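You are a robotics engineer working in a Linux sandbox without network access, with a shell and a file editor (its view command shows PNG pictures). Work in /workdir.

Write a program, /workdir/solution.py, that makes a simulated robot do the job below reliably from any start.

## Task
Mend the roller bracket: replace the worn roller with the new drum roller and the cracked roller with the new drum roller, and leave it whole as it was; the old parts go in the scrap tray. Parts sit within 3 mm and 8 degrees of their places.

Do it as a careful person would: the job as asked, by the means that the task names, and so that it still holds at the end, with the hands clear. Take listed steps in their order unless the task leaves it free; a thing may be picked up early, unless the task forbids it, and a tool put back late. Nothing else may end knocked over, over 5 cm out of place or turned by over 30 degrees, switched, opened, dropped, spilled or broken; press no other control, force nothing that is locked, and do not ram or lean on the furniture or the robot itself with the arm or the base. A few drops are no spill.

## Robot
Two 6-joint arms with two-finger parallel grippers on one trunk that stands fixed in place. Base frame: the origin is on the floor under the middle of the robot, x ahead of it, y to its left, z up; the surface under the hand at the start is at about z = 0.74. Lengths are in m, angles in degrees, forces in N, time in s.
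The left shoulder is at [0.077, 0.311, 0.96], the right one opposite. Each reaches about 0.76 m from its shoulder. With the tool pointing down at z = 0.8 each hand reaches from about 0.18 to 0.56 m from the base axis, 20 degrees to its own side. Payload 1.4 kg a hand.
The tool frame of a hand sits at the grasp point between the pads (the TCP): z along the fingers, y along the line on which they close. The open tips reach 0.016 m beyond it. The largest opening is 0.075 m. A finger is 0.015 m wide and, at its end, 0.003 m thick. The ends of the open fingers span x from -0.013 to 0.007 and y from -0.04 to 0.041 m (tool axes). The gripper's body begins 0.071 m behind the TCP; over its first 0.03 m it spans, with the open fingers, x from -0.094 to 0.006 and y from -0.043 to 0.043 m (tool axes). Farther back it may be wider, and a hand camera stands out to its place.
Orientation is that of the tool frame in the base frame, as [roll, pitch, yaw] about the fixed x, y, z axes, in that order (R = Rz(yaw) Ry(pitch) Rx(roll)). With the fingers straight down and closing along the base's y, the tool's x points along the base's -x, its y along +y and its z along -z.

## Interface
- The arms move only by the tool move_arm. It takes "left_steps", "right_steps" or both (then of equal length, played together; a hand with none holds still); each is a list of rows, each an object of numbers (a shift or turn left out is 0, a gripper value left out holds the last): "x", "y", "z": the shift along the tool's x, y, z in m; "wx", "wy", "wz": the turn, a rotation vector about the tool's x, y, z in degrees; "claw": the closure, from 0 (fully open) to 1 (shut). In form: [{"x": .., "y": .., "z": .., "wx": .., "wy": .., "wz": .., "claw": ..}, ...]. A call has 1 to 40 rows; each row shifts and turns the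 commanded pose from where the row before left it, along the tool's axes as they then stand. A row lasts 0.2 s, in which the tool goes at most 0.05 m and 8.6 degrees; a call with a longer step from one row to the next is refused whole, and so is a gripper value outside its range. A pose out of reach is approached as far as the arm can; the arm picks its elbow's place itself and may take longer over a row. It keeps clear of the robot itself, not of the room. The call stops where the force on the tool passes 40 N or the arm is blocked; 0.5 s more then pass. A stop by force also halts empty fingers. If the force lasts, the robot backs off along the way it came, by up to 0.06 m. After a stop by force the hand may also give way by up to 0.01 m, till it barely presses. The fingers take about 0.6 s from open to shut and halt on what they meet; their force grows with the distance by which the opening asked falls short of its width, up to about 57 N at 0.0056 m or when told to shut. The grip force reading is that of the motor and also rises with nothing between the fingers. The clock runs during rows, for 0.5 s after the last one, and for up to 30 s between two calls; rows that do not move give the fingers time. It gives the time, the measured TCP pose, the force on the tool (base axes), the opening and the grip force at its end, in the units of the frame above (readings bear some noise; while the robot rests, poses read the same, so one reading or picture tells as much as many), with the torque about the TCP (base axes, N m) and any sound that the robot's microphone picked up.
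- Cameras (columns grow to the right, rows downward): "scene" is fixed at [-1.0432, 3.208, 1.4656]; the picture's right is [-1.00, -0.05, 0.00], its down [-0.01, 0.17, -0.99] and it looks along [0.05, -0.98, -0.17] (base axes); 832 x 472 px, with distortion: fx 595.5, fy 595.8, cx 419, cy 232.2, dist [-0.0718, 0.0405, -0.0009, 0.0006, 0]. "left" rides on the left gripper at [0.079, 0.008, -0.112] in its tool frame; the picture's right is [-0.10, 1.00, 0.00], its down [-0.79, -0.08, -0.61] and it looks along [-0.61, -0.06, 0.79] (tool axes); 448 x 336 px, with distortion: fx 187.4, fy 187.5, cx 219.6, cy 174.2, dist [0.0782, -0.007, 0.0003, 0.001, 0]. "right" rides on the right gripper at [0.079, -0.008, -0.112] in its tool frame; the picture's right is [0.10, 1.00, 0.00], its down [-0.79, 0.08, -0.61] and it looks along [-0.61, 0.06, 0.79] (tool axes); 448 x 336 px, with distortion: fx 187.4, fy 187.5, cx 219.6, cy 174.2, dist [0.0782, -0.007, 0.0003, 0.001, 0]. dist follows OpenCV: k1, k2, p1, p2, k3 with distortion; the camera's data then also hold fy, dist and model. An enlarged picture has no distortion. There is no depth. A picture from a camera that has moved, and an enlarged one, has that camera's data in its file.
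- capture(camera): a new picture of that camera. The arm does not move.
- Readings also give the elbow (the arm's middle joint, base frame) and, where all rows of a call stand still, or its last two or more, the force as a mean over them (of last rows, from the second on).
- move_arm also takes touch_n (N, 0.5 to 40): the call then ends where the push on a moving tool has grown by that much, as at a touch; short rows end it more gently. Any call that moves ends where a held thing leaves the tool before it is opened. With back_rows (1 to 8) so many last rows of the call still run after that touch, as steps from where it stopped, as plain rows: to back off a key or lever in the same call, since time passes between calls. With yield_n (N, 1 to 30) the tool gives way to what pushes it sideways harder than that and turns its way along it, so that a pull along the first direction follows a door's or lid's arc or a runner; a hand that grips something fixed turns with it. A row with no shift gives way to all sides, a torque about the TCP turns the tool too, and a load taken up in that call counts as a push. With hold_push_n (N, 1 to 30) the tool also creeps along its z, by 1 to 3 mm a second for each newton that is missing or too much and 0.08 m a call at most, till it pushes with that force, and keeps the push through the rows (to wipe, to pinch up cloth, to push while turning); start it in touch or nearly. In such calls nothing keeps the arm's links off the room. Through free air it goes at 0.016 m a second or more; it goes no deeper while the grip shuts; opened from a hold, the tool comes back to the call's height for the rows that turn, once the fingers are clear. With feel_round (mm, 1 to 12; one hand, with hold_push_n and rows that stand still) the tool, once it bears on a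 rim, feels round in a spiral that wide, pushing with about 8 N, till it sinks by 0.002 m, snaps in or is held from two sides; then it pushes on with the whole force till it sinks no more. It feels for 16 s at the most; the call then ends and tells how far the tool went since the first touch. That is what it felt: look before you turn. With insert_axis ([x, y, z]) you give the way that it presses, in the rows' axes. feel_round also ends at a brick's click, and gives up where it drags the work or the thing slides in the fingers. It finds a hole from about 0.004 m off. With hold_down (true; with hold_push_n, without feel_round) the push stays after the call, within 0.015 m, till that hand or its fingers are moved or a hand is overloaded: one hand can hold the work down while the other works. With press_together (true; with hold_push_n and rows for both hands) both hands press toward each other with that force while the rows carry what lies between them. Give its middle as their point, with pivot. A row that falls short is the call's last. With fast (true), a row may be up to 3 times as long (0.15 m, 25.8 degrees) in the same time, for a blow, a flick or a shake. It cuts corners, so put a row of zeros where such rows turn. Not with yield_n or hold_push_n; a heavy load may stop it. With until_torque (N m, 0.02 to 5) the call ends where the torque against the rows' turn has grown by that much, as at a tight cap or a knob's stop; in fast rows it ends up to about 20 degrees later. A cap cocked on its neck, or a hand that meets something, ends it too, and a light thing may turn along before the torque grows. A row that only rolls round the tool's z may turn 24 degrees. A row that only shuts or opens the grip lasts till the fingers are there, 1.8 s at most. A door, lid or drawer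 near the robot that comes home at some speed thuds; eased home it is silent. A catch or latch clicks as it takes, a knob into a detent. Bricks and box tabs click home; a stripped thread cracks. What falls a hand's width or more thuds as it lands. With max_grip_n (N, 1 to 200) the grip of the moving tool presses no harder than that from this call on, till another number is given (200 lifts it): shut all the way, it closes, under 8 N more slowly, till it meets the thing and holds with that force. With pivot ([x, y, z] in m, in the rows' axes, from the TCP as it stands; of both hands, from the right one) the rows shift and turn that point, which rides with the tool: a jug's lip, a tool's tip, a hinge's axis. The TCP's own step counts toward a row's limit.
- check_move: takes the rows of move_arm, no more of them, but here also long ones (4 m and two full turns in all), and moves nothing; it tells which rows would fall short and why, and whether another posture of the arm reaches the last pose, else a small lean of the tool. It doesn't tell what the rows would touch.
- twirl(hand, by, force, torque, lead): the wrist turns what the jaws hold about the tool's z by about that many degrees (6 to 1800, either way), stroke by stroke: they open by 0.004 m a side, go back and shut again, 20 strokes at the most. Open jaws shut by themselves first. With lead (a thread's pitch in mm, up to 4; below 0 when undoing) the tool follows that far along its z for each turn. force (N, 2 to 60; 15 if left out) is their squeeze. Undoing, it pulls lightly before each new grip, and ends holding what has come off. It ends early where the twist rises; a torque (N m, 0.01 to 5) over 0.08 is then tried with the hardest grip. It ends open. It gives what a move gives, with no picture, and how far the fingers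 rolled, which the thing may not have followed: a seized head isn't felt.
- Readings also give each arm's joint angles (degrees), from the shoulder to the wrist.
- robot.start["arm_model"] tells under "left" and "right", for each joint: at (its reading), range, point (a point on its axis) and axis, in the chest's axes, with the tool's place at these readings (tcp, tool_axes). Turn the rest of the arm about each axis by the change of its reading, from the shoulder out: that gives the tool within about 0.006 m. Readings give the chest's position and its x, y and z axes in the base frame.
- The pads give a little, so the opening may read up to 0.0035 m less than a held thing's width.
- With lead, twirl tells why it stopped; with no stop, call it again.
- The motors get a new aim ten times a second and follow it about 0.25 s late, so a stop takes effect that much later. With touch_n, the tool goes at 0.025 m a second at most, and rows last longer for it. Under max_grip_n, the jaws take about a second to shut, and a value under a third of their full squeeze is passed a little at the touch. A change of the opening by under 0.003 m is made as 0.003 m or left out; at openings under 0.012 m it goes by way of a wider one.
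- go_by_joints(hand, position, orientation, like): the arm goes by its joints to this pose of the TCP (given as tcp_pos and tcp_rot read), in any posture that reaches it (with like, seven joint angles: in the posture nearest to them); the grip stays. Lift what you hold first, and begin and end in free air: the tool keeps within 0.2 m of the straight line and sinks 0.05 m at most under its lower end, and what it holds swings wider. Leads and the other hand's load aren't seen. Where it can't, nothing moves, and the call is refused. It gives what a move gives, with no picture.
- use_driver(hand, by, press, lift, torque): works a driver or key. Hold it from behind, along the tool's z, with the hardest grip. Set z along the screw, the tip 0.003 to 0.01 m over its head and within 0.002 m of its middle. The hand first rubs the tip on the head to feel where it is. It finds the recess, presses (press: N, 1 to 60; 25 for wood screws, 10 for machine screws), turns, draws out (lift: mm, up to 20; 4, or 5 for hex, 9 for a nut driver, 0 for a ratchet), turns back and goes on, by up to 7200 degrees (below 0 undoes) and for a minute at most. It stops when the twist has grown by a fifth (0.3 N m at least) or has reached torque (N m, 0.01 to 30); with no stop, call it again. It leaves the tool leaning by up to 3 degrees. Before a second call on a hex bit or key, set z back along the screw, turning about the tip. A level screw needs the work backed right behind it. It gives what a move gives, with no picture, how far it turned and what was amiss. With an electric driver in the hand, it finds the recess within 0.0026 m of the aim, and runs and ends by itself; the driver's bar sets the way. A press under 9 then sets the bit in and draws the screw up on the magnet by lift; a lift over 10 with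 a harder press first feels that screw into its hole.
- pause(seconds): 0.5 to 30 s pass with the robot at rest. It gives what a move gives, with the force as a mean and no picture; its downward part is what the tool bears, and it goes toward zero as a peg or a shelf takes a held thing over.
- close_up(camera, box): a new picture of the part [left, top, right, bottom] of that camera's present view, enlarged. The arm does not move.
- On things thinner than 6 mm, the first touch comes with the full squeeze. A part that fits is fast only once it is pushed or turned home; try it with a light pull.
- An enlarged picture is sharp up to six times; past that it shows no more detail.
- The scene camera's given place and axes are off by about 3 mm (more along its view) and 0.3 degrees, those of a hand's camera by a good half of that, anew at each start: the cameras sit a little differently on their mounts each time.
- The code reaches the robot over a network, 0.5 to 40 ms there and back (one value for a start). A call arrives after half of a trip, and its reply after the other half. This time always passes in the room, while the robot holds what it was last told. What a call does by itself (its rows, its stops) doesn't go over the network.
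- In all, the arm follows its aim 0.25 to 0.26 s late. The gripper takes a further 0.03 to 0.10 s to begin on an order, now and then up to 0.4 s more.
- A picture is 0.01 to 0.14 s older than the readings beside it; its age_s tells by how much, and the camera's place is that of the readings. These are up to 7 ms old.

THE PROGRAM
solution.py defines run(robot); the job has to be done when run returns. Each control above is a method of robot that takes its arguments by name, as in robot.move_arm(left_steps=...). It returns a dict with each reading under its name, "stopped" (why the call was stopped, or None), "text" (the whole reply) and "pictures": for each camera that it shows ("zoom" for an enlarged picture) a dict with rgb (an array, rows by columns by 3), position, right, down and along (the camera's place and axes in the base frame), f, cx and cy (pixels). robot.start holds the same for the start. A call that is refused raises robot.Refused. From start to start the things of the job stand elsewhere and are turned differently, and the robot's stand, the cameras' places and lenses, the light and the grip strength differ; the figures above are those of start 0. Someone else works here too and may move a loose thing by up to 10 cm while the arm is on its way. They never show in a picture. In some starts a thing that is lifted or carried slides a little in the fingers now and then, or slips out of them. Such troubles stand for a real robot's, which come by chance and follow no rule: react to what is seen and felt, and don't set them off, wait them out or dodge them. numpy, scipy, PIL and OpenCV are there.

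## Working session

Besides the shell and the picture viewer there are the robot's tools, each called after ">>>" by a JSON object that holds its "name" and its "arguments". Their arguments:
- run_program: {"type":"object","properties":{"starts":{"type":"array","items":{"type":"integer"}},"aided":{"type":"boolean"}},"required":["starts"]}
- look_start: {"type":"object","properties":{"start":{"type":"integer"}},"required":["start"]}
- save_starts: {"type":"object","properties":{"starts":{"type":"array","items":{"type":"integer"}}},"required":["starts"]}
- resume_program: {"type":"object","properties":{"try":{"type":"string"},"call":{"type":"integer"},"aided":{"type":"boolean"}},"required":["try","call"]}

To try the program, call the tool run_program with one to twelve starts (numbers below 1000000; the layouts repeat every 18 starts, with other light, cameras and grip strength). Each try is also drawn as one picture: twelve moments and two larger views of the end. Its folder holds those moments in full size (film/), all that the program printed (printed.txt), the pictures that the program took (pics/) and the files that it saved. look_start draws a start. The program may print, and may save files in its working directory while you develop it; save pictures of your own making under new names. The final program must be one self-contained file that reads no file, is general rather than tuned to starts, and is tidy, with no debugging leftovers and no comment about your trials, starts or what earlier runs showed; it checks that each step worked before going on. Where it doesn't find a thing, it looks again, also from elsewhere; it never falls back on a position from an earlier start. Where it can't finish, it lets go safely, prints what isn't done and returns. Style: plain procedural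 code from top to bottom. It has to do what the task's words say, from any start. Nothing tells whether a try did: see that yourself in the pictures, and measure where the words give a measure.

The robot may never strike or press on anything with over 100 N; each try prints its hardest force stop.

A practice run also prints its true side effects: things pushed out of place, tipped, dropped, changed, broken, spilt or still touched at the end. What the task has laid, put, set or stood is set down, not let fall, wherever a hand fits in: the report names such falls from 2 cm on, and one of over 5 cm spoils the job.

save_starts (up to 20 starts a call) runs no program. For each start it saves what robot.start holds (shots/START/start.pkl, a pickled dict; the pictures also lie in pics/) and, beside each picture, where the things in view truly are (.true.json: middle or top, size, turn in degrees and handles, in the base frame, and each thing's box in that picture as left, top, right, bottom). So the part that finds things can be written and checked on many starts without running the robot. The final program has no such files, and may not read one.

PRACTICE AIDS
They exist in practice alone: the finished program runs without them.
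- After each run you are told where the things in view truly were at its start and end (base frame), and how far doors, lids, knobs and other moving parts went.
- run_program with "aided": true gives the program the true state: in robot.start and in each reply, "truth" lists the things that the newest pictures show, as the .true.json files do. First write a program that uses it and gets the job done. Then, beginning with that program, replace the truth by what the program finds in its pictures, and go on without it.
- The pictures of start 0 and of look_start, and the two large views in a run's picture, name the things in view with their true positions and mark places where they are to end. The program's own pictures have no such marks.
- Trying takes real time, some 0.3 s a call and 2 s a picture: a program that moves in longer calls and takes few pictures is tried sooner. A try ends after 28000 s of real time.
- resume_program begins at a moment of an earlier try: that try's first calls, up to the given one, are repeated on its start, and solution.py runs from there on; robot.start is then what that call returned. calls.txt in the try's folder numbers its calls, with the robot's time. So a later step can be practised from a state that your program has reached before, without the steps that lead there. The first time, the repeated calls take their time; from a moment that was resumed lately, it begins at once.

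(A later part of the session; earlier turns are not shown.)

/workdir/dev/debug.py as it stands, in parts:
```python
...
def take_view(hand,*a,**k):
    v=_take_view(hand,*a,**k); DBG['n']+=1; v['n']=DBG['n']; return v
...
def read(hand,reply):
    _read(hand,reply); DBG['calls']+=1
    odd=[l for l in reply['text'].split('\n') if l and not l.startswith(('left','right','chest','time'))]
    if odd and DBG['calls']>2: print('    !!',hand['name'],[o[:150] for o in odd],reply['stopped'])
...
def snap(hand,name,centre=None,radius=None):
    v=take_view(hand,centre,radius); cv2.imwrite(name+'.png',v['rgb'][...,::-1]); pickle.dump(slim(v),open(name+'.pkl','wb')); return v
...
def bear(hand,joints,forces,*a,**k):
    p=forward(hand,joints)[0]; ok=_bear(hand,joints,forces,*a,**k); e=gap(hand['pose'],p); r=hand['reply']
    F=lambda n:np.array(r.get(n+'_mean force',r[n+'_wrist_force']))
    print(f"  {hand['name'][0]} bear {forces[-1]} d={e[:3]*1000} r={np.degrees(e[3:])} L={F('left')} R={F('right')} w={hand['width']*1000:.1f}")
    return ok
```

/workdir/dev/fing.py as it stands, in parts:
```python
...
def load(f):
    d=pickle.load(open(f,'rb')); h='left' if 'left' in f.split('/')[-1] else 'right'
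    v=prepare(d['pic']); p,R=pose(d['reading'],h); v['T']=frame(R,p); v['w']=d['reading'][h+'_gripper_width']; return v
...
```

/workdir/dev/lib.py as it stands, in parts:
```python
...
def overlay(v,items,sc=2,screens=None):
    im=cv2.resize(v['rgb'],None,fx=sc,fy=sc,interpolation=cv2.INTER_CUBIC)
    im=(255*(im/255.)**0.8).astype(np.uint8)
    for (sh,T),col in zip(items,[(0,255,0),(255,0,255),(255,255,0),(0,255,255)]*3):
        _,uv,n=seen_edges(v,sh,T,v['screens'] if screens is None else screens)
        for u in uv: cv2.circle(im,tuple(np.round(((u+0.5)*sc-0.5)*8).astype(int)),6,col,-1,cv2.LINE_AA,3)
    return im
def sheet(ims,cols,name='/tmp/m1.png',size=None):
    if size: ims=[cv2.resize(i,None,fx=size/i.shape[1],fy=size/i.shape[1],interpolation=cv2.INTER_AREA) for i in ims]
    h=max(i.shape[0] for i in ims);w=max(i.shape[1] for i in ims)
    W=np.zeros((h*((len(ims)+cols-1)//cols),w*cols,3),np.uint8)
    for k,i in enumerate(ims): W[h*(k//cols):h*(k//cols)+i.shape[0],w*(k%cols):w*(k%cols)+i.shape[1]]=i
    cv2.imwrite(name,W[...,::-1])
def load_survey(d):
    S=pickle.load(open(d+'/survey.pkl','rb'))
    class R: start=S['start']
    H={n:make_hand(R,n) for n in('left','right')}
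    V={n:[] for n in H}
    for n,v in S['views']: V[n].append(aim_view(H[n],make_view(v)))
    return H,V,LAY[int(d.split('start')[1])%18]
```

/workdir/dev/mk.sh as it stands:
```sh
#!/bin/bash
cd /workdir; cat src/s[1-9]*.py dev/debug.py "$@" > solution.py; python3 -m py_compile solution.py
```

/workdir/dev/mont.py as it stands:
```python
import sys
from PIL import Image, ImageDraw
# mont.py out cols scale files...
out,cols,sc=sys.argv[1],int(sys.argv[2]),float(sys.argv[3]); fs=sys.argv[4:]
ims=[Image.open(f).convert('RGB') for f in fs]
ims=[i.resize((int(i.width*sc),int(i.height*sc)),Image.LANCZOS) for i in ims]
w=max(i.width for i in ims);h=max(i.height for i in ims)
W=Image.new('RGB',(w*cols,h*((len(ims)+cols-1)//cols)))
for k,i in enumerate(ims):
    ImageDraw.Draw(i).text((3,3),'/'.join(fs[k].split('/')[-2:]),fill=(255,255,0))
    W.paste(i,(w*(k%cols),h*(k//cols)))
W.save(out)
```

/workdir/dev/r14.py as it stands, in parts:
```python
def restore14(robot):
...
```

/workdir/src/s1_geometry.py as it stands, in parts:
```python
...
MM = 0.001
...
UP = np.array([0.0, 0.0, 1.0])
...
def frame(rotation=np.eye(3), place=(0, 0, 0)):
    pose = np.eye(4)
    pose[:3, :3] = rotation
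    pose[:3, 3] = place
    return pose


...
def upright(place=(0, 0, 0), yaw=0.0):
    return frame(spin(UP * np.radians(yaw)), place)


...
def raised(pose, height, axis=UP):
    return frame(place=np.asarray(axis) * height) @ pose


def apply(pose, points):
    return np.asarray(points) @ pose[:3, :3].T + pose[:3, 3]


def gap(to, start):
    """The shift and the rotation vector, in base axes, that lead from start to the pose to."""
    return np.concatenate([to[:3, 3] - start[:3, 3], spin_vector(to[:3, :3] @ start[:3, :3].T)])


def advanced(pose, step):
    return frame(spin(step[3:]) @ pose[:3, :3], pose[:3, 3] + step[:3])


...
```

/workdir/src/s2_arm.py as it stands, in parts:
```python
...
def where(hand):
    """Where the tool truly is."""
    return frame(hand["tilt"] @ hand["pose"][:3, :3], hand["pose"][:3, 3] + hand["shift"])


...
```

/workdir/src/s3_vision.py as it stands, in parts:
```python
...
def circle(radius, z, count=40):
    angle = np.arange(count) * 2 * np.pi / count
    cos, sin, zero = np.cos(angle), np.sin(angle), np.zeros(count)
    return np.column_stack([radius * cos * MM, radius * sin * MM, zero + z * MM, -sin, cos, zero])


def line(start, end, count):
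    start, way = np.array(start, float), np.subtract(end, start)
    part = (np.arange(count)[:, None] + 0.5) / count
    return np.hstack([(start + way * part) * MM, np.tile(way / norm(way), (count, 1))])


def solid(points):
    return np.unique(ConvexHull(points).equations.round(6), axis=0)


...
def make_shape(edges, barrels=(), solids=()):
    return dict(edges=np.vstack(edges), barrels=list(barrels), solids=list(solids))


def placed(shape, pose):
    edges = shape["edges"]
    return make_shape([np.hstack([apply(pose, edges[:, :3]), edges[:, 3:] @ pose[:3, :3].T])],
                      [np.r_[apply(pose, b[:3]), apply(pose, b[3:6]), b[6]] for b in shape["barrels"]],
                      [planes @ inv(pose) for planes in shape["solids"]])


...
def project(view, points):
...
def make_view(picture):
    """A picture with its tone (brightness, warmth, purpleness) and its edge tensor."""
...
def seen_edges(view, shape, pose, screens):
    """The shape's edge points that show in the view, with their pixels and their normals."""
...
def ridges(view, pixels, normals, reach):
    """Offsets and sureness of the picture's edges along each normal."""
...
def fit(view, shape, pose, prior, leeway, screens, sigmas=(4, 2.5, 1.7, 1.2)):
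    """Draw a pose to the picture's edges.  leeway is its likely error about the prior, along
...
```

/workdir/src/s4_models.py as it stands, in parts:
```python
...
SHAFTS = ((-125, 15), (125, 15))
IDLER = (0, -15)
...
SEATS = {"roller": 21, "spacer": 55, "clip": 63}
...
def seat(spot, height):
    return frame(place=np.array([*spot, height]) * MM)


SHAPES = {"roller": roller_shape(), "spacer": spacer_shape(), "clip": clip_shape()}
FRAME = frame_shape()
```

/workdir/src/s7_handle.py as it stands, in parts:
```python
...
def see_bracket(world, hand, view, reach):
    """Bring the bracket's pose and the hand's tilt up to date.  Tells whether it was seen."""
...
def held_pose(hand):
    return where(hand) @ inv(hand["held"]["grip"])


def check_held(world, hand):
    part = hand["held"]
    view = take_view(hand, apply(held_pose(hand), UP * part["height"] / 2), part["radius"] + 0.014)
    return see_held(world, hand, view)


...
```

>>> {"name": "resume_program", "arguments": {"try": "014_start0", "call": 177, "aided": true}}

```text
start 0: the program ran to its end; ended at 253 s after 14 calls; force stops 0; side effects: dr clip l is still touched; picture: runs/015_start0/film.png
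truly, at the start (base frame, m): roller bracket middle [0.467, 0.048, 0.777], turned -107.0 degrees; drum roller middle [0.448, 0.305, 0.761], turned -90.0 degrees; brass spacer middle [0.518, 0.163, 0.798], turned -107.0 degrees; idler pulley middle [0.453, 0.052, 0.778], turned -107.0 degrees; brass spacer middle [0.453, 0.052, 0.798], turned -107.0 degrees; drum roller middle [0.542, 0.305, 0.761], turned -90.0 degrees; brass spacer middle [0.445, -0.076, 0.798], turned -107.0 degrees; roller clip middle [0.521, 0.162, 0.807], turned -107.0 degrees; roller clip middle [0.456, 0.051, 0.807], turned -107.0 degrees; roller clip middle [0.448, -0.077, 0.807], turned -107.0 degrees; worn roller middle [0.518, 0.163, 0.778], turned -107.0 degrees; cracked roller middle [0.445, -0.076, 0.778], turned -107.0 degrees; scrap top [0.5, -0.235, 0.744], turned -89.0 degrees; scrap tray middle [0.5, -0.235, 0.755], turned -89.0 degrees; spares tray middle [0.495, 0.305, 0.746], turned -90.0 degrees; folded blue t-shirt middle [0.384, 0.479, 0.613], turned -89.0 degrees
truly, at the end (base frame, m): roller bracket middle [0.468, 0.048, 0.777], turned -107.0 degrees; drum roller middle [0.518, 0.163, 0.778], turned -119.0 degrees; brass spacer middle [0.518, 0.163, 0.798], turned -75.0 degrees; idler pulley middle [0.453, 0.052, 0.778], turned -107.0 degrees; brass spacer middle [0.452, 0.052, 0.798], turned -107.0 degrees; drum roller middle [0.542, 0.305, 0.761], turned -90.0 degrees; roller clip middle [0.522, 0.162, 0.808], turned -106.0 degrees; roller clip middle [0.456, 0.051, 0.807], turned -107.0 degrees; worn roller middle [0.354, 0.075, 0.757], turned -129.0 degrees; cracked roller middle [0.445, -0.076, 0.778], turned -107.0 degrees; scrap top [0.5, -0.235, 0.744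], turned -89.0 degrees; spares tray middle [0.495, 0.305, 0.746], turned -90.0 degrees; roller bracket leaflet middle [0.734, -0.011, 0.873], turned -88.0 degrees; toiletry tray middle [0.405, 0.235, 0.583], turned -90.0 degrees; guest tray middle [0.405, 0.02, 0.59], turned -90.0 degrees; tray divider middle [0.355, 0.291, 0.597], turned 0.0 degrees
dict_keys(['stopped', 'text', 'time', 'left_tcp_pos', 'left_tcp_rot', 'left_wrist_force', 'left_mean force', 'left_moment', 'left_gripper_width', 'left_gripper_force', 'left_joint angles', 'left_elbow', 'right_tcp_pos', 'right_tcp_rot', 'right_wrist_force', 'right_mean force', 'right_moment', 'right_gripper_width', 'right_gripper_force', 'right_joint angles', 'right_elbow', "left joints allow a turn about the tool's z of", 'chest position', 'chest axes', 'truth', 'pictures', 'arm_model'])
mount [2.4 2.4 0.6]
# start [-0.1  0.3 16.4] tilt [ 0.2 -0.4] F [-1.9, 1.7, 1.8]
    v1 see_bracket 0.76/236 d=[-0.3  0.9 -0. ] r=[ 0.  -0.1 -0.1]
    v2 see_held 0.68/72 d=[-0.1  0.5 -0.3] r=[0.1 0.  0.1]
# a [ 0.   0.1 15.9] tilt [ 0.3 -0.5] F [-1.9, 1.7, 1.8]
   T {'name': 'roller clip', 'centre': [0.518, 0.162, 0.825], 'size': [0.031, 0.027, 0.009], 'yaw': -107.0, 'tilt': 1, 'foot_top_z': [0.821, 0.83]}
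  l glide t=234.2 [519.7 163.  814.8] e=[ 2.4  0.8 -9.6] r=0.4 F=[0.7 0.6 3.2]
# lowered [ 2.5  0.9 -1.6] tilt [ 0.  -0.6] F [0.7, 0.6, 3.2]
    v4 see_bracket 0.78/192 d=[ 0.4  0.7 -0.1] r=[-0.1  0.   0. ]
    v5 see_held 0.71/72 d=[-0.1 -0.3  0.6] r=[-0.   0.1  0.6]
# b [ 2.  -0.1 -0.8] tilt [ 0.1 -0.6] F [0.7, 0.6, 3.2]
   T {'name': 'roller clip', 'centre': [0.521, 0.162, 0.808], 'size': [0.031, 0.027, 0.009], 'yaw': -107.0, 'tilt': 1, 'foot_top_z': [0.804, 0.813]}
    !! left ['the left tool went since the first touch: [-0.0001, -0.0001, -0.0002]'] None
.2409, 1.1601]
right_tcp_pos: [0.2842, -0.468, 0.9904]
right_tcp_rot: [-179.2, 11.4, 157.7]
right_wrist_force: [-3.4, 3.3, -3.3]
right_mean force: [-3.48, 3.33, -3.34]
right_moment: [0.03, -0.12, -0.05]
right_gripper_width: 0.0678
right_gripper_force: 0.1
right_joint angles: [-35.9, 0.7, 0.0, 100.6, 67.5, 88.1, -13.3]
right_elbow: [0.079, -0.3139, 1.2241]
left joints allow a turn about the tool's z of: [150.0, -90.0]
the left tool went since the first touch: [-0.0001, -0.0001, -0.0002]
chest position: [-0.0002, 0.0, 0.9601]
chest axes: [[1.0, 0.0, 0.0002], [0.0, 1.0, 0.0], [-0.0002, 0.0, 1.0]]
# felt [ 2.2 -1.9 -1.7] tilt [-1.4 -1. ] F [-7.9, 2.9, 7.8]
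    v7 see_bracket 0.78/196 d=[-1.3 -1.7 -0.7] r=[-0.1  0.2 -0.2]
    v8 see_held 0.69/72 d=[ 0.4 -0.1 -0.5] r=[-0.2  0.2  0.7]
# c [ 3.3 -0.2 -1.3] tilt [-1.5 -0.9] F [-7.9, 2.9, 7.8]
   T {'name': 'roller clip', 'centre': [0.522, 0.162, 0.808], 'size': [0.031, 0.027, 0.009], 'yaw': -106.0, 'tilt': 0, 'foot_top_z': [0.804, 0.813]}
```

```bash
cd /workdir; ls runs/015_start0; cat > /tmp/a.py <<'E'
exec(open('dev/lib.py').read())
def fr():
    global FRAME
for d in ('runs/012_start0/','runs/013_start0/','runs/014_start0/'):
  for f in sorted(glob.glob(d+'v0*_bracket.pkl')):
    D=pickle.load(open(f,'rb')); v=make_view(D['view']); B=D['pose']
    out=[]
    for kind in ('clip','spacer','roller'):
      for k,spot in enumerate((*SHAFTS,IDLER)):
        P=B@seat(spot,SEATS[kind])
        dist=norm(P[:3,3]-v['frame'][:3,3])
        if dist>0.21 or (kind=='roller' and k==2): continue
        scr=list(D['screens'])
        if kind!='clip' and int(f.split('/v')[1][:3])<=(16 if kind=='spacer' else 21): scr+=placed(SHAPES['clip' if kind=='spacer' else 'spacer'],B@seat(spot,63 if kind=='spacer' else 55))['solids']
        p,s=fit(v,SHAPES[kind],P,P,(6,6,6,.1,.1,5),scr,(3,2,1.5,1.2))
        ray=(P[:3,3]-v['frame'][:3,3])/dist
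        e=p[:3,3]-P[:3,3]
        if s>0.55: out.append(f'{kind}{k} {s:.2f} dist {dist*1000:.0f} depth {e@ray*1000:.1f} side {norm(e-ray*(e@ray))*1000:.1f}')
    print(f[5:],' | '.join(out))
E
python3 /tmp/a.py
```

```text
calls.txt
film
film.png
pics
printed.txt
s_a.pkl
s_a.png
s_b.pkl
s_b.png
s_c.pkl
s_c.png
solution.py
v001_bracket.jpg
v001_bracket.pkl
v002_held.jpg
v002_held.pkl
v004_bracket.jpg
v004_bracket.pkl
v005_held.jpg
v005_held.pkl
v007_bracket.jpg
v007_bracket.pkl
v008_held.jpg
v008_held.pkl
013_start0/v011_bracket.pkl clip0 0.78 dist 184 depth -0.4 side 0.1 | spacer0 0.87 dist 191 depth 1.0 side 0.2
013_start0/v012_bracket.pkl clip0 0.75 dist 166 depth -0.3 side 0.1 | spacer0 0.86 dist 171 depth 0.4 side 0.4 | roller0 0.69 dist 198 depth 0.2 side 0.0
013_start0/v013_bracket.pkl clip0 0.71 dist 153 depth 0.1 side 0.1 | spacer0 0.85 dist 159 depth 0.9 side 0.4 | roller0 0.69 dist 183 depth 0.2 side 0.1
014_start0/v011_bracket.pkl clip2 0.68 dist 179 depth 1.3 side 0.0 | spacer2 0.87 dist 184 depth 4.5 side 0.1
014_start0/v012_bracket.pkl clip2 0.67 dist 160 depth 1.1 side 0.1 | spacer2 0.91 dist 164 depth 3.9 side 0.1
014_start0/v013_bracket.pkl clip2 0.58 dist 141 depth -2.5 side 0.0 | spacer2 0.86 dist 144 depth 4.2 side 0.1
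014_start0/v014_bracket.pkl clip0 0.76 dist 187 depth -0.3 side 0.1
014_start0/v015_bracket.pkl clip0 0.75 dist 165 depth -0.1 side 0.1 | roller0 0.69 dist 198 depth 0.2 side 0.0
014_start0/v016_bracket.pkl clip0 0.70 dist 152 depth 0.2 side 0.1 | spacer0 0.87 dist 157 depth -0.1 side 0.4 | roller0 0.71 dist 182 depth 0.3 side 0.1
014_start0/v019_bracket.pkl spacer0 0.74 dist 189 depth -1.3 side 0.1
014_start0/v020_bracket.pkl spacer0 0.71 dist 170 depth -0.1 side 0.1 | roller0 0.67 dist 196 depth 0.5 side 0.1
014_start0/v021_bracket.pkl spacer0 0.69 dist 151 depth -0.2 side 0.1 | roller0 0.73 dist 175 depth 0.6 side 0.1
014_start0/v024_bracket.pkl 
014_start0/v025_bracket.pkl roller0 0.64 dist 197 depth 0.4 side 0.0
014_start0/v026_bracket.pkl roller0 0.66 dist 158 depth 0.3 side 0.0
014_start0/v033_bracket.pkl 
014_start0/v035_bracket.pkl 
014_start0/v042_bracket.pkl 
014_start0/v044_bracket.pkl spacer0 0.57 dist 176 depth 14.6 side 0.1 | roller0 0.70 dist 203 depth 0.1 side 0.1
014_start0/v051_bracket.pkl spacer0 0.71 dist 185 depth -3.7 side 0.1
014_start0/v053_bracket.pkl spacer0 0.68 dist 174 depth -1.8 side 0.1 | roller0 0.65 dist 201 depth 0.5 side 0.1
```

```bash
cd /workdir; cat > /tmp/a.py <<'E'
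exec(open('dev/lib.py').read())
def own_pose(C):
    e0=SHAPES['clip']['edges'][:,:3]; e1=apply(C['pose'],C['shape']['edges'][:,:3])
    Rm=Rotation.align_vectors(e1-e1.mean(0),e0-e0.mean(0))[0].as_matrix()
    return frame(Rm,e1.mean(0)-Rm@e0.mean(0))
ims=[]
for f in ('015_start0/v002_held','015_start0/v005_held'):
    C=pickle.load(open('runs/'+f+'.pkl','rb')); v=make_view(C['view']); P=own_pose(C)
    ray=P[:3,3]-v['frame'][:3,3]; print(norm(ray)); ray/=norm(ray)
    for dd in (-6,-4.5,-3,-1.5,0,1.5,3):
        Q=raised(P,dd*MM,ray)
        own=frame(np.column_stack([np.cross(v['frame'][:3,1],ray)/norm(np.cross(v['frame'][:3,1],ray)),np.cross(ray,np.cross(v['frame'][:3,1],ray))/norm(np.cross(v['frame'][:3,1],ray)),ray]),Q[:3,3])
        sh=placed(SHAPES['clip'],inv(own)@Q)
        p,s=fit(v,sh,own,own,(2,2,.01,1,1,1),v['screens'],(2,1.5,1.2))
        print(dd,round(s,3),gap(p,own)[3:]*57)
        if dd in (-3,0):
            im=overlay(v,[(sh,p)],3); ims.append(im[230:830,330:1130])
sheet(ims,2)
E
python3 /tmp/a.py
```

```text
0.15480178629366376
-6 0.464 [-0.37  1.98 -1.52]
-4.5 0.513 [-0.38  1.63 -1.07]
-3 0.579 [-0.3   1.1  -0.71]
-1.5 0.634 [-0.19  0.49 -0.28]
0 0.672 [0.16 0.09 0.02]
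1.5 0.651 [ 0.55 -0.26  0.28]
3 0.597 [ 0.76 -0.74  0.57]
0.15440913179822355
-6 0.452 [-0.35  2.1  -1.54]
-4.5 0.527 [-0.84  1.37 -0.99]
-3 0.603 [-0.57  0.94 -0.65]
-1.5 0.675 [-0.33  0.43 -0.35]
0 0.7 [-0.01 -0.01  0.01]
1.5 0.684 [ 0.34 -0.44  0.28]
3 0.624 [ 0.7  -0.77  0.46]
```

View /tmp/m1.png

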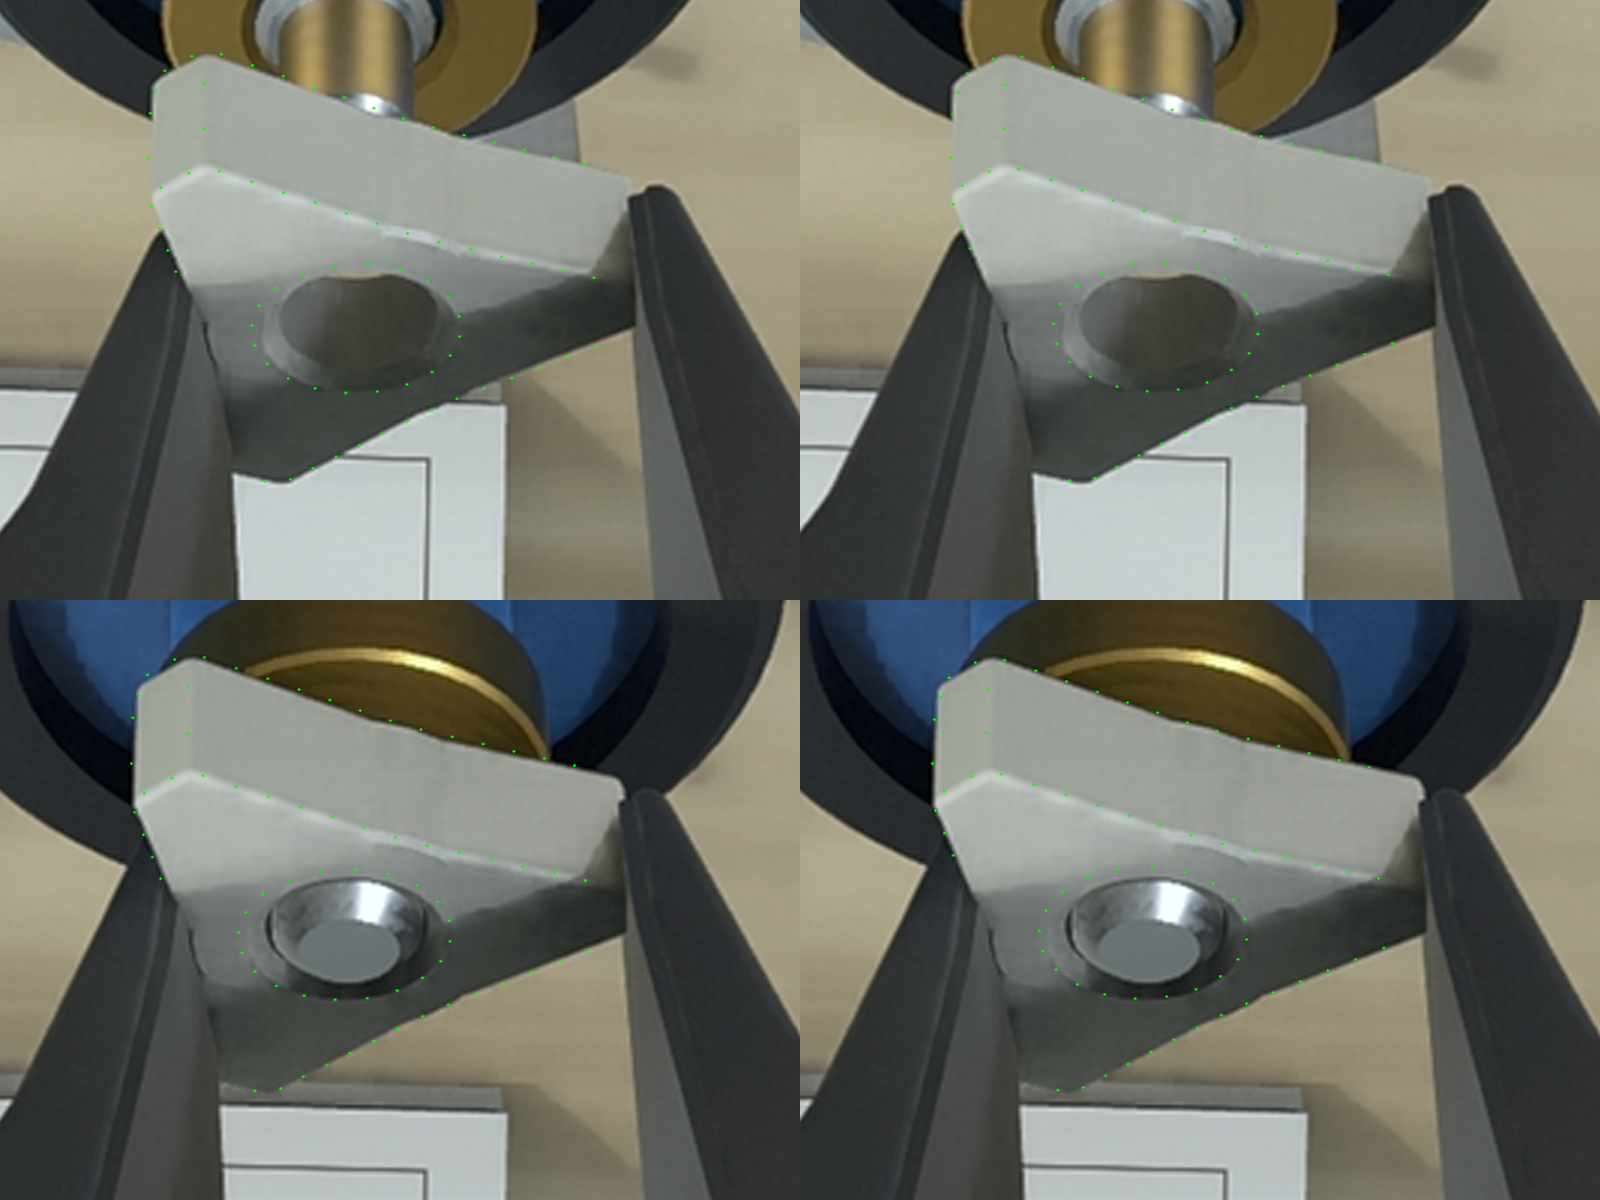

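```bash
cd /workdir; cat > dev/x3.py <<'E'
def run(robot):
    W,L,clip=restore14(robot)
    home=W['bracket']@seat(SHAFTS[0],63)
    def rel(tag):
        p=held_pose(L); print('#',tag,(p[:3,3]-home[:3,3])*1000,'tilt',np.degrees(p[:2,2]),'F',L['reply']['left_wrist_force'],L['reply']['time'])
    def see(tag):
        v=take_view(L,apply(home,UP*-0.005),0.06); see_bracket(W,L,v,0.004); check_held(W,L); home[:]=W['bracket']@seat(SHAFTS[0],63); rel(tag)
        snap(L,'s_'+tag,apply(home,UP*0.008),0.02)
    def tr():
        r=robot.capture(camera='left')
        for t in r['truth']:
            if 'clip' in t['name'] and t['centre'][1]>0.1: print('   T',t['centre'],t['tilt'],t['foot_top_z'])
    rel('start'); see('a'); tr()
    down=-where(L)[2,:3]
    r=robot.move_arm(left_steps=[{'x':0.0}]*5,hold_push_n=8,feel_round=4,insert_axis=[float(x) for x in down]); read(L,r); L['aim']=L['pose']
    rel('felt'); see('b'); tr()
    j=L['joints']
    for f in range(6,40,4): bear(L,j,[2-f,-f])
    see('c'); tr()
    bear(L,j,np.linspace(-38,0,7)); see('d'); tr()
E
dev/mk.sh dev/r14.py dev/x3.py
```

```text
(no output)
```

>>> {"name": "resume_program", "arguments": {"try": "014_start0", "call": 178, "aided": true}}

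```text
start 0: the program ran to its end; ended at 261 s after 27 calls; force stops 0; side effects: dr clip l is still touched; picture: runs/016_start0/film.png
truly, at the start (base frame, m): roller bracket middle [0.467, 0.048, 0.777], turned -107.0 degrees; drum roller middle [0.448, 0.305, 0.761], turned -90.0 degrees; brass spacer middle [0.518, 0.163, 0.798], turned -107.0 degrees; idler pulley middle [0.453, 0.052, 0.778], turned -107.0 degrees; brass spacer middle [0.453, 0.052, 0.798], turned -107.0 degrees; drum roller middle [0.542, 0.305, 0.761], turned -90.0 degrees; brass spacer middle [0.445, -0.076, 0.798], turned -107.0 degrees; roller clip middle [0.521, 0.162, 0.807], turned -107.0 degrees; roller clip middle [0.456, 0.051, 0.807], turned -107.0 degrees; roller clip middle [0.448, -0.077, 0.807], turned -107.0 degrees; worn roller middle [0.518, 0.163, 0.778], turned -107.0 degrees; cracked roller middle [0.445, -0.076, 0.778], turned -107.0 degrees; scrap top [0.5, -0.235, 0.744], turned -89.0 degrees; scrap tray middle [0.5, -0.235, 0.755], turned -89.0 degrees; spares tray middle [0.495, 0.305, 0.746], turned -90.0 degrees; folded blue t-shirt middle [0.384, 0.479, 0.613], turned -89.0 degrees
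truly, at the end (base frame, m): roller bracket middle [0.468, 0.048, 0.777], turned -107.0 degrees; drum roller middle [0.518, 0.163, 0.778], turned -119.0 degrees; brass spacer middle [0.518, 0.163, 0.798], turned -75.0 degrees; idler pulley middle [0.453, 0.052, 0.778], turned -107.0 degrees; brass spacer middle [0.453, 0.052, 0.798], turned -107.0 degrees; drum roller middle [0.542, 0.305, 0.761], turned -90.0 degrees; roller clip middle [0.521, 0.162, 0.807], turned -108.0 degrees; roller clip middle [0.456, 0.051, 0.807], turned -107.0 degrees; worn roller middle [0.354, 0.075, 0.757], turned -129.0 degrees; cracked roller middle [0.445, -0.076, 0.778], turned -107.0 degrees; scrap top [0.5, -0.235, 0.744], turned -89.0 degrees; spares tray middle [0.495, 0.305, 0.746], turned -90.0 degrees; roller bracket leaflet middle [0.734, -0.011, 0.873], turned -88.0 degrees; toiletry tray middle [0.405, 0.235, 0.583], turned -90.0 degrees; guest tray middle [0.405, 0.02, 0.59], turned -90.0 degrees; tray divider middle [0.355, 0.291, 0.597], turned 0.0 degrees
# start [-0.5 -0.2  8.5] tilt [0.2 0. ] F [0.6, 0.1, 10.3] 234.4
    v1 see_bracket 0.78/208 d=[-0.6  0.5  0.3] r=[-0.4  0.  -0.4]
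    v2 see_held 0.65/72 d=[-0.1  0.4 -0.2] r=[ 0.1 -0.   0.5]
# a [-1.  -0.4  8.8] tilt [ 0.1 -0.5] F [0.6, 0.1, 10.3] 234.4
   T [0.518, 0.162, 0.818] 1 [0.813, 0.823]
    !! left ['the left tool went since the first touch: [0.0037, 0.0006, -0.0111]', 'heard: snap', 'stopped in row 5 (left hand): it sank and bears again, or is held from two sides; the commanded pose is now the measured one'] stopped in row 5 (left hand): it sank and bears again, or is held from two sides; the commanded pose is now the measured one
# felt [ 3.   1.7 -0.9] tilt [0.  0.1] F [-1.3, -0.5, 1.0] 245.1
    v4 see_bracket 0.78/191 d=[1.8 1.3 0.2] r=[ 0.4 -0.2  0.5]
    v5 see_held 0.70/72 d=[ 0.4 -0.4 -0.1] r=[0.1 0.2 0.8]
# b [ 2.8 -0.1 -2.2] tilt [0.4 0.4] F [-1.3, -0.5, 1.0] 245.1
   T [0.521, 0.162, 0.807] 2 [0.802, 0.812]
  l bear -6 d=[-0.4 -0.6 -1. ] r=[-0.   0.1 -0.2] L=[ 2.1 -1.   5.9] R=[ 0.1  0.3 -0.1] w=25.6
  l bear -10 d=[-0.7 -0.6 -2.5] r=[-0.   0.2 -0.2] L=[-0.  -0.4 10.5] R=[0.1 0.1 0.1] w=25.6
  l bear -14 d=[-1.4 -1.1 -3.5] r=[ 0.   0.3 -0.3] L=[-1.8 -0.  14.1] R=[0.  0.2 0.1] w=25.6
  l bear -18 d=[-1.4 -0.9 -4.7] r=[-0.1  0.4 -0.2] L=[ 0.1 -0.5 17.7] R=[ 0.1  0.3 -0.1] w=25.6
  l bear -22 d=[-2.1 -0.8 -5.9] r=[-0.   0.6 -0.3] L=[-0.5 -0.2 20.9] R=[-0.   0.4 -0.6] w=25.6
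  l bear -26 d=[-4.7 -0.5 -8.5] r=[ 0.1  1.2 -0.3] L=[-1.6 -0.2 23.7] R=[-0.  -0.3  0. ] w=25.6
  l bear -30 d=[ -5.4  -0.3 -10.2] r=[ 0.1  1.4 -0.3] L=[-0.6 -0.4 27.2] R=[-0.1  0.1 -0.2] w=25.6
  l bear -34 d=[ -7.5  -0.9 -15.2] r=[ 0.3  2.  -0.4] L=[-1.  -0.3 28.6] R=[-0.   0.3 -0. ] w=25.6
  l bear -38 d=[ -7.7  -1.1 -16.3] r=[ 0.3  2.1 -0.4] L=[-0.6 -0.2 33. ] R=[-0.1 -0.1  0. ] w=25.6
    v7 see_bracket 0.20/149 d=[  4.8  -4.5 -12.3] r=[-1.9  1.8 -2.5]
    v8 see_held 0.69/72 d=[-0.4  0.4  0.3] r=[-0.1  0.2 -0.1]
# c [ -6.   -0.7 -18.4] tilt [2.8 0.2] F [-1.4, -0.8, 33.7] 257.6
   T [0.521, 0.162, 0.807] 2 [0.802, 0.812]
  l bear 0.0 d=[0.1 0.3 0. ] r=[-0.1 -0.1 -0.1] L=[ 0.9 -1.2  4.1] R=[0.  0.1 0.3] w=25.6
    v10 see_bracket 0.77/191 d=[0.4 0.4 0.6] r=[-0.1 -0.1  0.1]
    v11 see_held 0.70/72 d=[-0.1 -0.1  0.5] r=[-0.   0.2 -0. ]
# d [ 2.3 -0.1 -1.9] tilt [0.8 0.6] F [1.4, -1.7, 3.5] 260.4
   T [0.521, 0.162, 0.807] 2 [0.802, 0.812]
```

```bash
cd /workdir; cat > /tmp/a.py <<'E'
exec(open('dev/lib.py').read())
def own_pose(C):
    e0=SHAPES['clip']['edges'][:,:3]; e1=apply(C['pose'],C['shape']['edges'][:,:3])
    Rm=Rotation.align_vectors(e1-e1.mean(0),e0-e0.mean(0))[0].as_matrix()
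    return frame(Rm,e1.mean(0)-Rm@e0.mean(0))
def mk(p):
    a,b,w,h,r1,r2,d=p
    corners = [apply(upright(yaw=yaw), corner) for yaw in (0, 120, 240) for corner in ((b, a, 0), (-b, a, 0), (-w*0.866, w/2, 0))]
    top = UP * h
    edges = [circle(r1, h, 16),circle(r2,h-d,16)]
    for index, (start, end) in enumerate(zip(corners, corners[1:] + corners[:1])):
        count = 9 if index % 3 else 3
        edges += [line(start, end, count), line(start + top, end + top, count)]
        if index % 3 < 2: edges.append(line(start + UP, start + top - UP, 3))
    return make_shape(edges, [], [solid(MM * np.vstack([corners, corners + top])*[0.96,0.96,0.8])])
V=[]
for f in ['015_start0/v002_held','015_start0/v005_held','015_start0/v008_held','016_start0/v002_held','016_start0/v005_held','016_start0/v011_held','014_start0/v017_held','014_start0/v050_held','014_start0/v052_held','014_start0/v048_loose','014_start0/v049_loose']:
    C=pickle.load(open('runs/'+f+'.pkl','rb')); v=make_view(C['view']); V.append([v,own_pose(C),C['screens'],own_pose(C)])
p=np.array([17.05,2,9.36,8.8,5.9,4.9,1.0])
for it in range(6):
    sh=mk(p); rows=[];res=[];ws=[]
    data=[]
    for e in V:
        v,P,scr,P0=e
        P,s=fit(v,sh,P,P0,(5,5,5,1,1,3),scr,(2,1.5,1.2)); e[1]=P
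        pts,px,n=seen_edges(v,sh,P,scr)
        loc=apply(inv(P),pts); idx=np.argmin(norm(loc[:,None]-sh['edges'][None,:,:3],axis=2),1)
        off,sure=ridges(v,px,n,4); k=(sure*np.exp(-.5*(off/2)**2)).argmax(1); o=off[np.arange(len(k)),k]; w=sure[np.arange(len(k)),k]
        data.append((v,P,idx,px+n*o[:,None],n,w,s))
    def R(x):
        q=np.r_[17.05,x[:6]]; E=mk(q)['edges'][:,:3]; out=[]
        for i,(v,P,idx,t,n,w,s) in enumerate(data):
            st=x[6+6*i:12+6*i]; out+= [((project(v,apply(advanced(P,st*[1e-3,1e-3,1e-3,.017,.017,.017]),E[idx]))-t)*n).sum(1)*np.sqrt(w), st[3:]*1.0]
        return np.concatenate(out)
    r=least_squares(R,np.r_[p[1:],np.zeros(6*len(V))],loss='soft_l1',f_scale=0.5); p=np.r_[17.05,r.x[:6]]
    print(p,np.sqrt(np.mean(r.fun**2)),np.mean([d[-1] for d in data]))
for v,P,scr,P0 in V:
    ray=P0[:3,3]-v['frame'][:3,3]; print(round((P[:3,3]-P0[:3,3])@ray/norm(ray)*1000,1),end=' ')
sheet([overlay(v,[(mk(p),P)],2,scr)[100:600,200:750] for v,P,scr,_ in (V[0],V[4],V[6],V[7],V[9],V[10])],3)
E
python3 /tmp/a.py
```

```text
[17.05  1.99  9.24  8.47  5.73  4.78  0.72] 0.8746776540679365 0.6711300901887294
[17.05  1.98  9.23  8.4   5.69  4.77  0.68] 0.8577927287195586 0.7082674155025316
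[17.05  1.98  9.23  8.39  5.68  4.77  0.67] 0.8694695143210421 0.7090007598577653
[17.05  1.97  9.23  8.39  5.68  4.77  0.66] 0.8594524568658956 0.7108188752464574
[17.05  1.97  9.23  8.38  5.67  4.77  0.66] 0.8558653816524705 0.7117285219076477
[17.05  1.97  9.23  8.39  5.67  4.77  0.66] 0.8642024349968178 0.7105112092152974
-3.9 -4.3 -4.4 -3.8 -3.4 -2.8 -4.3 -3.6 -4.0 -1.7 -1.8 
```

```bash
cd /workdir; sed -n '/# park clip/,/# take clip/p' runs/014_start0/printed.txt | grep -v '   T' | cut -c1-150 | awk 'NR>34' | head -75; python3 - <<'E'
exec(open('/workdir/dev/lib.py').read())
ims=[]
for d in sorted(glob.glob('/workdir/runs/011_start*'))[:6]:
    H,V,L=load_survey(d)
    ims.append(V['right'][3]['rgb'])
sheet(ims,3)
E
```

```text
    v24 see_bracket 0.72/283 d=[0.4 0.7 0.1] r=[-0.2 -0.3  0.1]
  l glide t=125.6 [521.2 162.1 822. ] e=[ 0.5 -1.9  0.9] r=0.3 F=[ 0.4 -1.3  2.4]
    v25 see_bracket 0.72/274 d=[ 0.7  0.4 -0.6] r=[ 0.2 -0.  -0.1]
  l settle 1 [-0.3 -2.   1.1] -> [ 0.3 -1.2  2.4] r=[-0.1 -0.3 -0. ] True
  l glide t=129.9 [521.9 162.1 769.5] e=[-0.5 -0.3  0.1] r=0.2 F=[ 0.2 -0.4  3. ]
    v26 see_bracket 0.71/246 d=[-0.1  0.1  0.1] r=[-0.   0.2  0. ]
  l settle 0 [-0.4 -0.5 -0.3] -> [-0.4 -0.5 -0.3] r=[-0.1 -0.3  0. ] True
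  l jaws 0 -> 56.9 f=57.3 moved=[-0.5 -1.2  1.2]
True
  l glide t=135.6 [521.  160.6 841.9] e=[-2.5  0.2 -4.8] r=1.0 F=[ 0.1  0.  -4.1]
    v27 see_held 0.70/178 d=[ 0.1 -0.5  0.2] r=[-0.2  0.2  0. ]
# park 66 342
  l glide t=139.2 [355.6  63.3 773.4] e=[-3.1  0.6 -4.8] r=0.9 F=[ 0.6 -0.2  2.2]
  l glide t=140.8 [355.6  63.3 750.4] e=[-1.3  1.6 -0.1] r=0.5 F=[-0.1  0.1  2.5]
  l glide t=142.1 [355.6  63.3 744.4] e=[-2.1  0.6  4.9] r=0.4 F=[-1.8  0.4  7.1]
  l jaws 0 -> 57.0 f=57.3 moved=[ 0.  -0.7  1.1]
  l jaws 75 -> 75.0 f=0.0 moved=[-0.2 -0.3  0. ]
  l glide t=147.5 [353.3  63.  802.5] e=[0.1 0.5 2.8] r=0.2 F=[ 1.1  1.2 -3.4]
[357.8  59.9 740. ]
# take new roller 72 355
  l jaws 75 -> 75.0 f=0.0 moved=[-1.   0.8 -1. ]
  l glide t=152.4 [459.3 311.4 813. ] e=[-1.9  2.2 -0.7] r=0.5 F=[-5.6 -0.3  0.2]
    v29 see_loose 0.81/213 d=[-7.5 -0.  -1.9] r=[ 1.2 -0.6  0. ]
  l glide t=154.4 [450.8 309.5 786. ] e=[0.7 1.3 0.4] r=0.3 F=[0.6 0.2 2.6]
    v30 see_loose 0.82/212 d=[ 0.4 -2.9 -0.1] r=[ 0.1  0.  -0. ]
  l settle 1 [0.3 4.4 0.5] -> [ 0.9 -0.5  1.8] r=[-0.8 -0.2 -0.5] True
  l glide t=158.0 [451.3 306.5 752.5] e=[-0.5 -1.9 -0.8] r=0.2 F=[0.4 0.6 2.7]
    v31 see_loose 0.78/204 d=[ 0.1 -0.5 -0.2] r=[ 0.   0.2 -0. ]
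  l settle 0 [-0.5 -1.4 -1.1] -> [-0.5 -1.4 -1.1] r=[-0.1 -0.3 -0.1] True
  l jaws 0 -> 55.8 f=56.9 moved=[0.6 0.4 1.5]
True
  l glide t=161.5 [451.5 305.  771.4] e=[-1.9 -0.1 -2. ] r=0.4 F=[-0.2  1.1 -5.5]
    v32 see_held 0.80/174 d=[-0.3 -1.2 -0.1] r=[-0.  0.  0.]
# fit 79 369
  l glide t=164.8 [521.6 162.3 850. ] e=[-1.3 -3.3 -1.6] r=0.5 F=[-0.6  0.2  1.6]
    v33 see_bracket 0.80/136 d=[-3.6 -5.1  5.1] r=[-1.5  0.4 -0.3]
    v34 see_held 0.78/173 d=[ 0.1 -0.2 -0.4] r=[0.  0.1 0. ]
  l glide t=166.9 [519.4 160.3 828.4] e=[0.8 0.4 0.1] r=0.2 F=[ 0.1 -0.5  2.1]
    v35 see_bracket 0.87/123 d=[ 1.5  1.9 -0.9] r=[-0.1 -0.6  0.2]
    v36 see_held 0.77/174 d=[ 0.2 -0.2  0.1] r=[-0.  -0.1 -0. ]
  l settle 3 [ 0.7 -1.9  1.7] -> [-0.6  0.4  0.7] r=[0.4 0.8 0. ] True
  l glide t=172.9 [519.2 162.7 813.3] e=[ 0.5 -1.6 -2.4] r=0.2 F=[0.3 0.  2.5]
  l glide t=175.4 [519.2 162.7 769.3] e=[ 1.8 -0.3 -0.3] r=0.3 F=[ 1.6 -0.7  3.7]
  l glide t=176.8 [519.2 162.7 763. ] e=[ 1.4 -2.3  5.3] r=0.4 F=[ 0.3 -0.5 10.1]
  l jaws 75 -> 74.8 f=0.0 moved=[-1.2 -0.5 -1. ]
  l glide t=180.8 [519.5 160.  840.3] e=[-0.2  0.6 -0.6] r=0.0 F=[-1.7  0.2 -4.7]
height -0.9549818157602585
# take spacer 89 409
  l jaws 44 -> 43.8 f=0.2 moved=[-0.7  0.2 -1.5]
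  l glide t=185.0 [378.4 143.4 782. ] e=[-1.1 -1.2 -0.1] r=0.5 F=[ 4.5 -1.4 -3. ]
    v38 see_loose 0.67/86 d=[-0.8 -0.9  1.5] r=[-0.2 -0.   0. ]
  l glide t=186.8 [377.6 142.5 755. ] e=[-1.2 -0.1 -1.1] r=0.2 F=[ 0.3 -0.1  2.9]
    v39 see_loose 0.61/86 d=[-1.5  1.3 -1. ] r=[-0.3  0.1  0. ]
  l settle 0 [ 0.3 -1.4 -0.1] -> [ 0.3 -1.4 -0.1] r=[ 0.1 -0.1 -0.1] True
  l glide t=188.3 [376.1 143.9 740.5] e=[-0.6  0.6  0.2] r=0.2 F=[1.2 0.5 5. ]
    v40 see_loose 0.66/85 d=[ 0.6  1.8 -0.2] r=[ 0.2  0.3 -0. ]
  l settle 1 [-1.3 -1.2 -0.1] -> [-0.5 -0.3  1. ] r=[0.3 0.  0.2] True
  l jaws 0 -> 23.7 f=57.1 moved=[-0.7 -0.7 -0.2]
True
  l glide t=192.9 [375.4 144.6 759.8] e=[-0.4 -0.7 -0.2] r=0.1 F=[ 0.2  0.8 -4. ]
    v41 see_held 0.62/57 d=[ 0.9 -3.  -1.4] r=[-2.5 -1.2  0. ]
# fit 96 421
  l glide t=195.6 [518.5 162.9 845.7] e=[ 0.5  1.1 -0.2] r=0.5 F=[-6.5  1.5 -0.2]
    v42 see_bracket 0.77/297 d=[ 1.5  0.5 -0.2] r=[0.  0.  0.1]
    v43 see_held 0.60/58 d=[ 0.6  0.1 -1.2] r=[-0.6 -0.1 -0. ]
  l glide t=197.9 [519.4 163.3 824.9] e=[ 1.9 -1.2  1.9] r=0.1 F=[0.3 0.3 2.3]
    v44 see_bracket 0.77/267 d=[-0.4 -1.9 -1.1] r=[-0.1 -0.2 -0.3]
    v45 see_held 0.60/59 d=[-1.7  0.6  0.8] r=[ 0.3  0.2 -0. ]
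  l settle 3 [0.2 1.4 4.7] -> [-0.4  0.3 -0.8] r=[0.  0.7 0.2] True
  l glide t=203.8 [521.  160.7 809.1] e=[ 1.5 -0.   1. ] r=0.4 F=[ 0.3 -0.1  3. ]
  l glide t=205.1 [521.  160.7 799.1] e=[ 1.3 -0.3  1.6] r=0.4 F=[ 0.7 -0.5  2.2]
  l glide t=206.4 [521.  160.7 794.8] e=[ 1.  -1.1  2.3] r=0.4 F=[-1.6  1.3  2.7]
  l glide t=207.8 [521.  160.7 791.1] e=[1.9 0.4 5.7] r=0.5 F=[ 1.2 -0.2  5.4]
  l jaws 44 -> 43.7 f=0.1 moved=[ 0.1 -0.4  1.5]
  l glide t=211.1 [523.1 160.7 837.3] e=[ 0.3 -0.8 -0.8] r=0.1 F=[-0.8  0.4 -3.6]
```

View /tmp/m1.png

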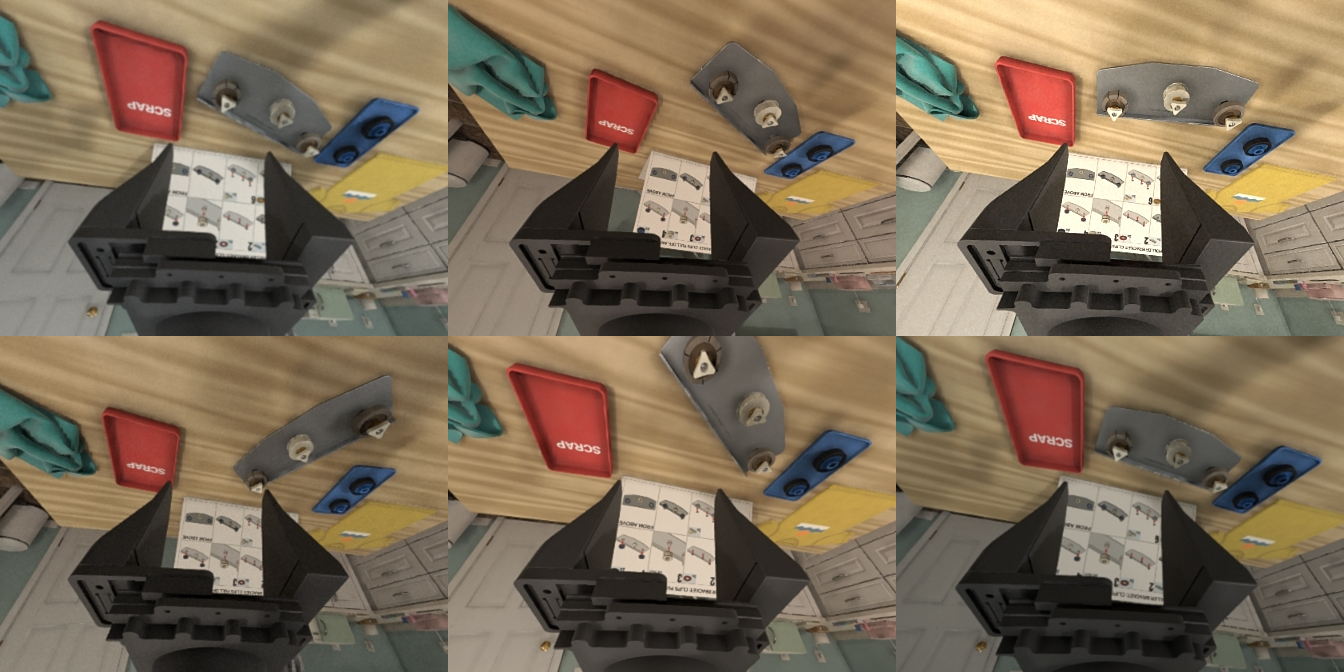

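```bash
cd /workdir/runs/014_start0; python3 ../../dev/mont.py /tmp/m.png 3 0.75 v022_held.jpg v039_loose.jpg v040_loose.jpg v041_held.jpg v043_held.jpg v045_held.jpg
```

```text
(no output)
```

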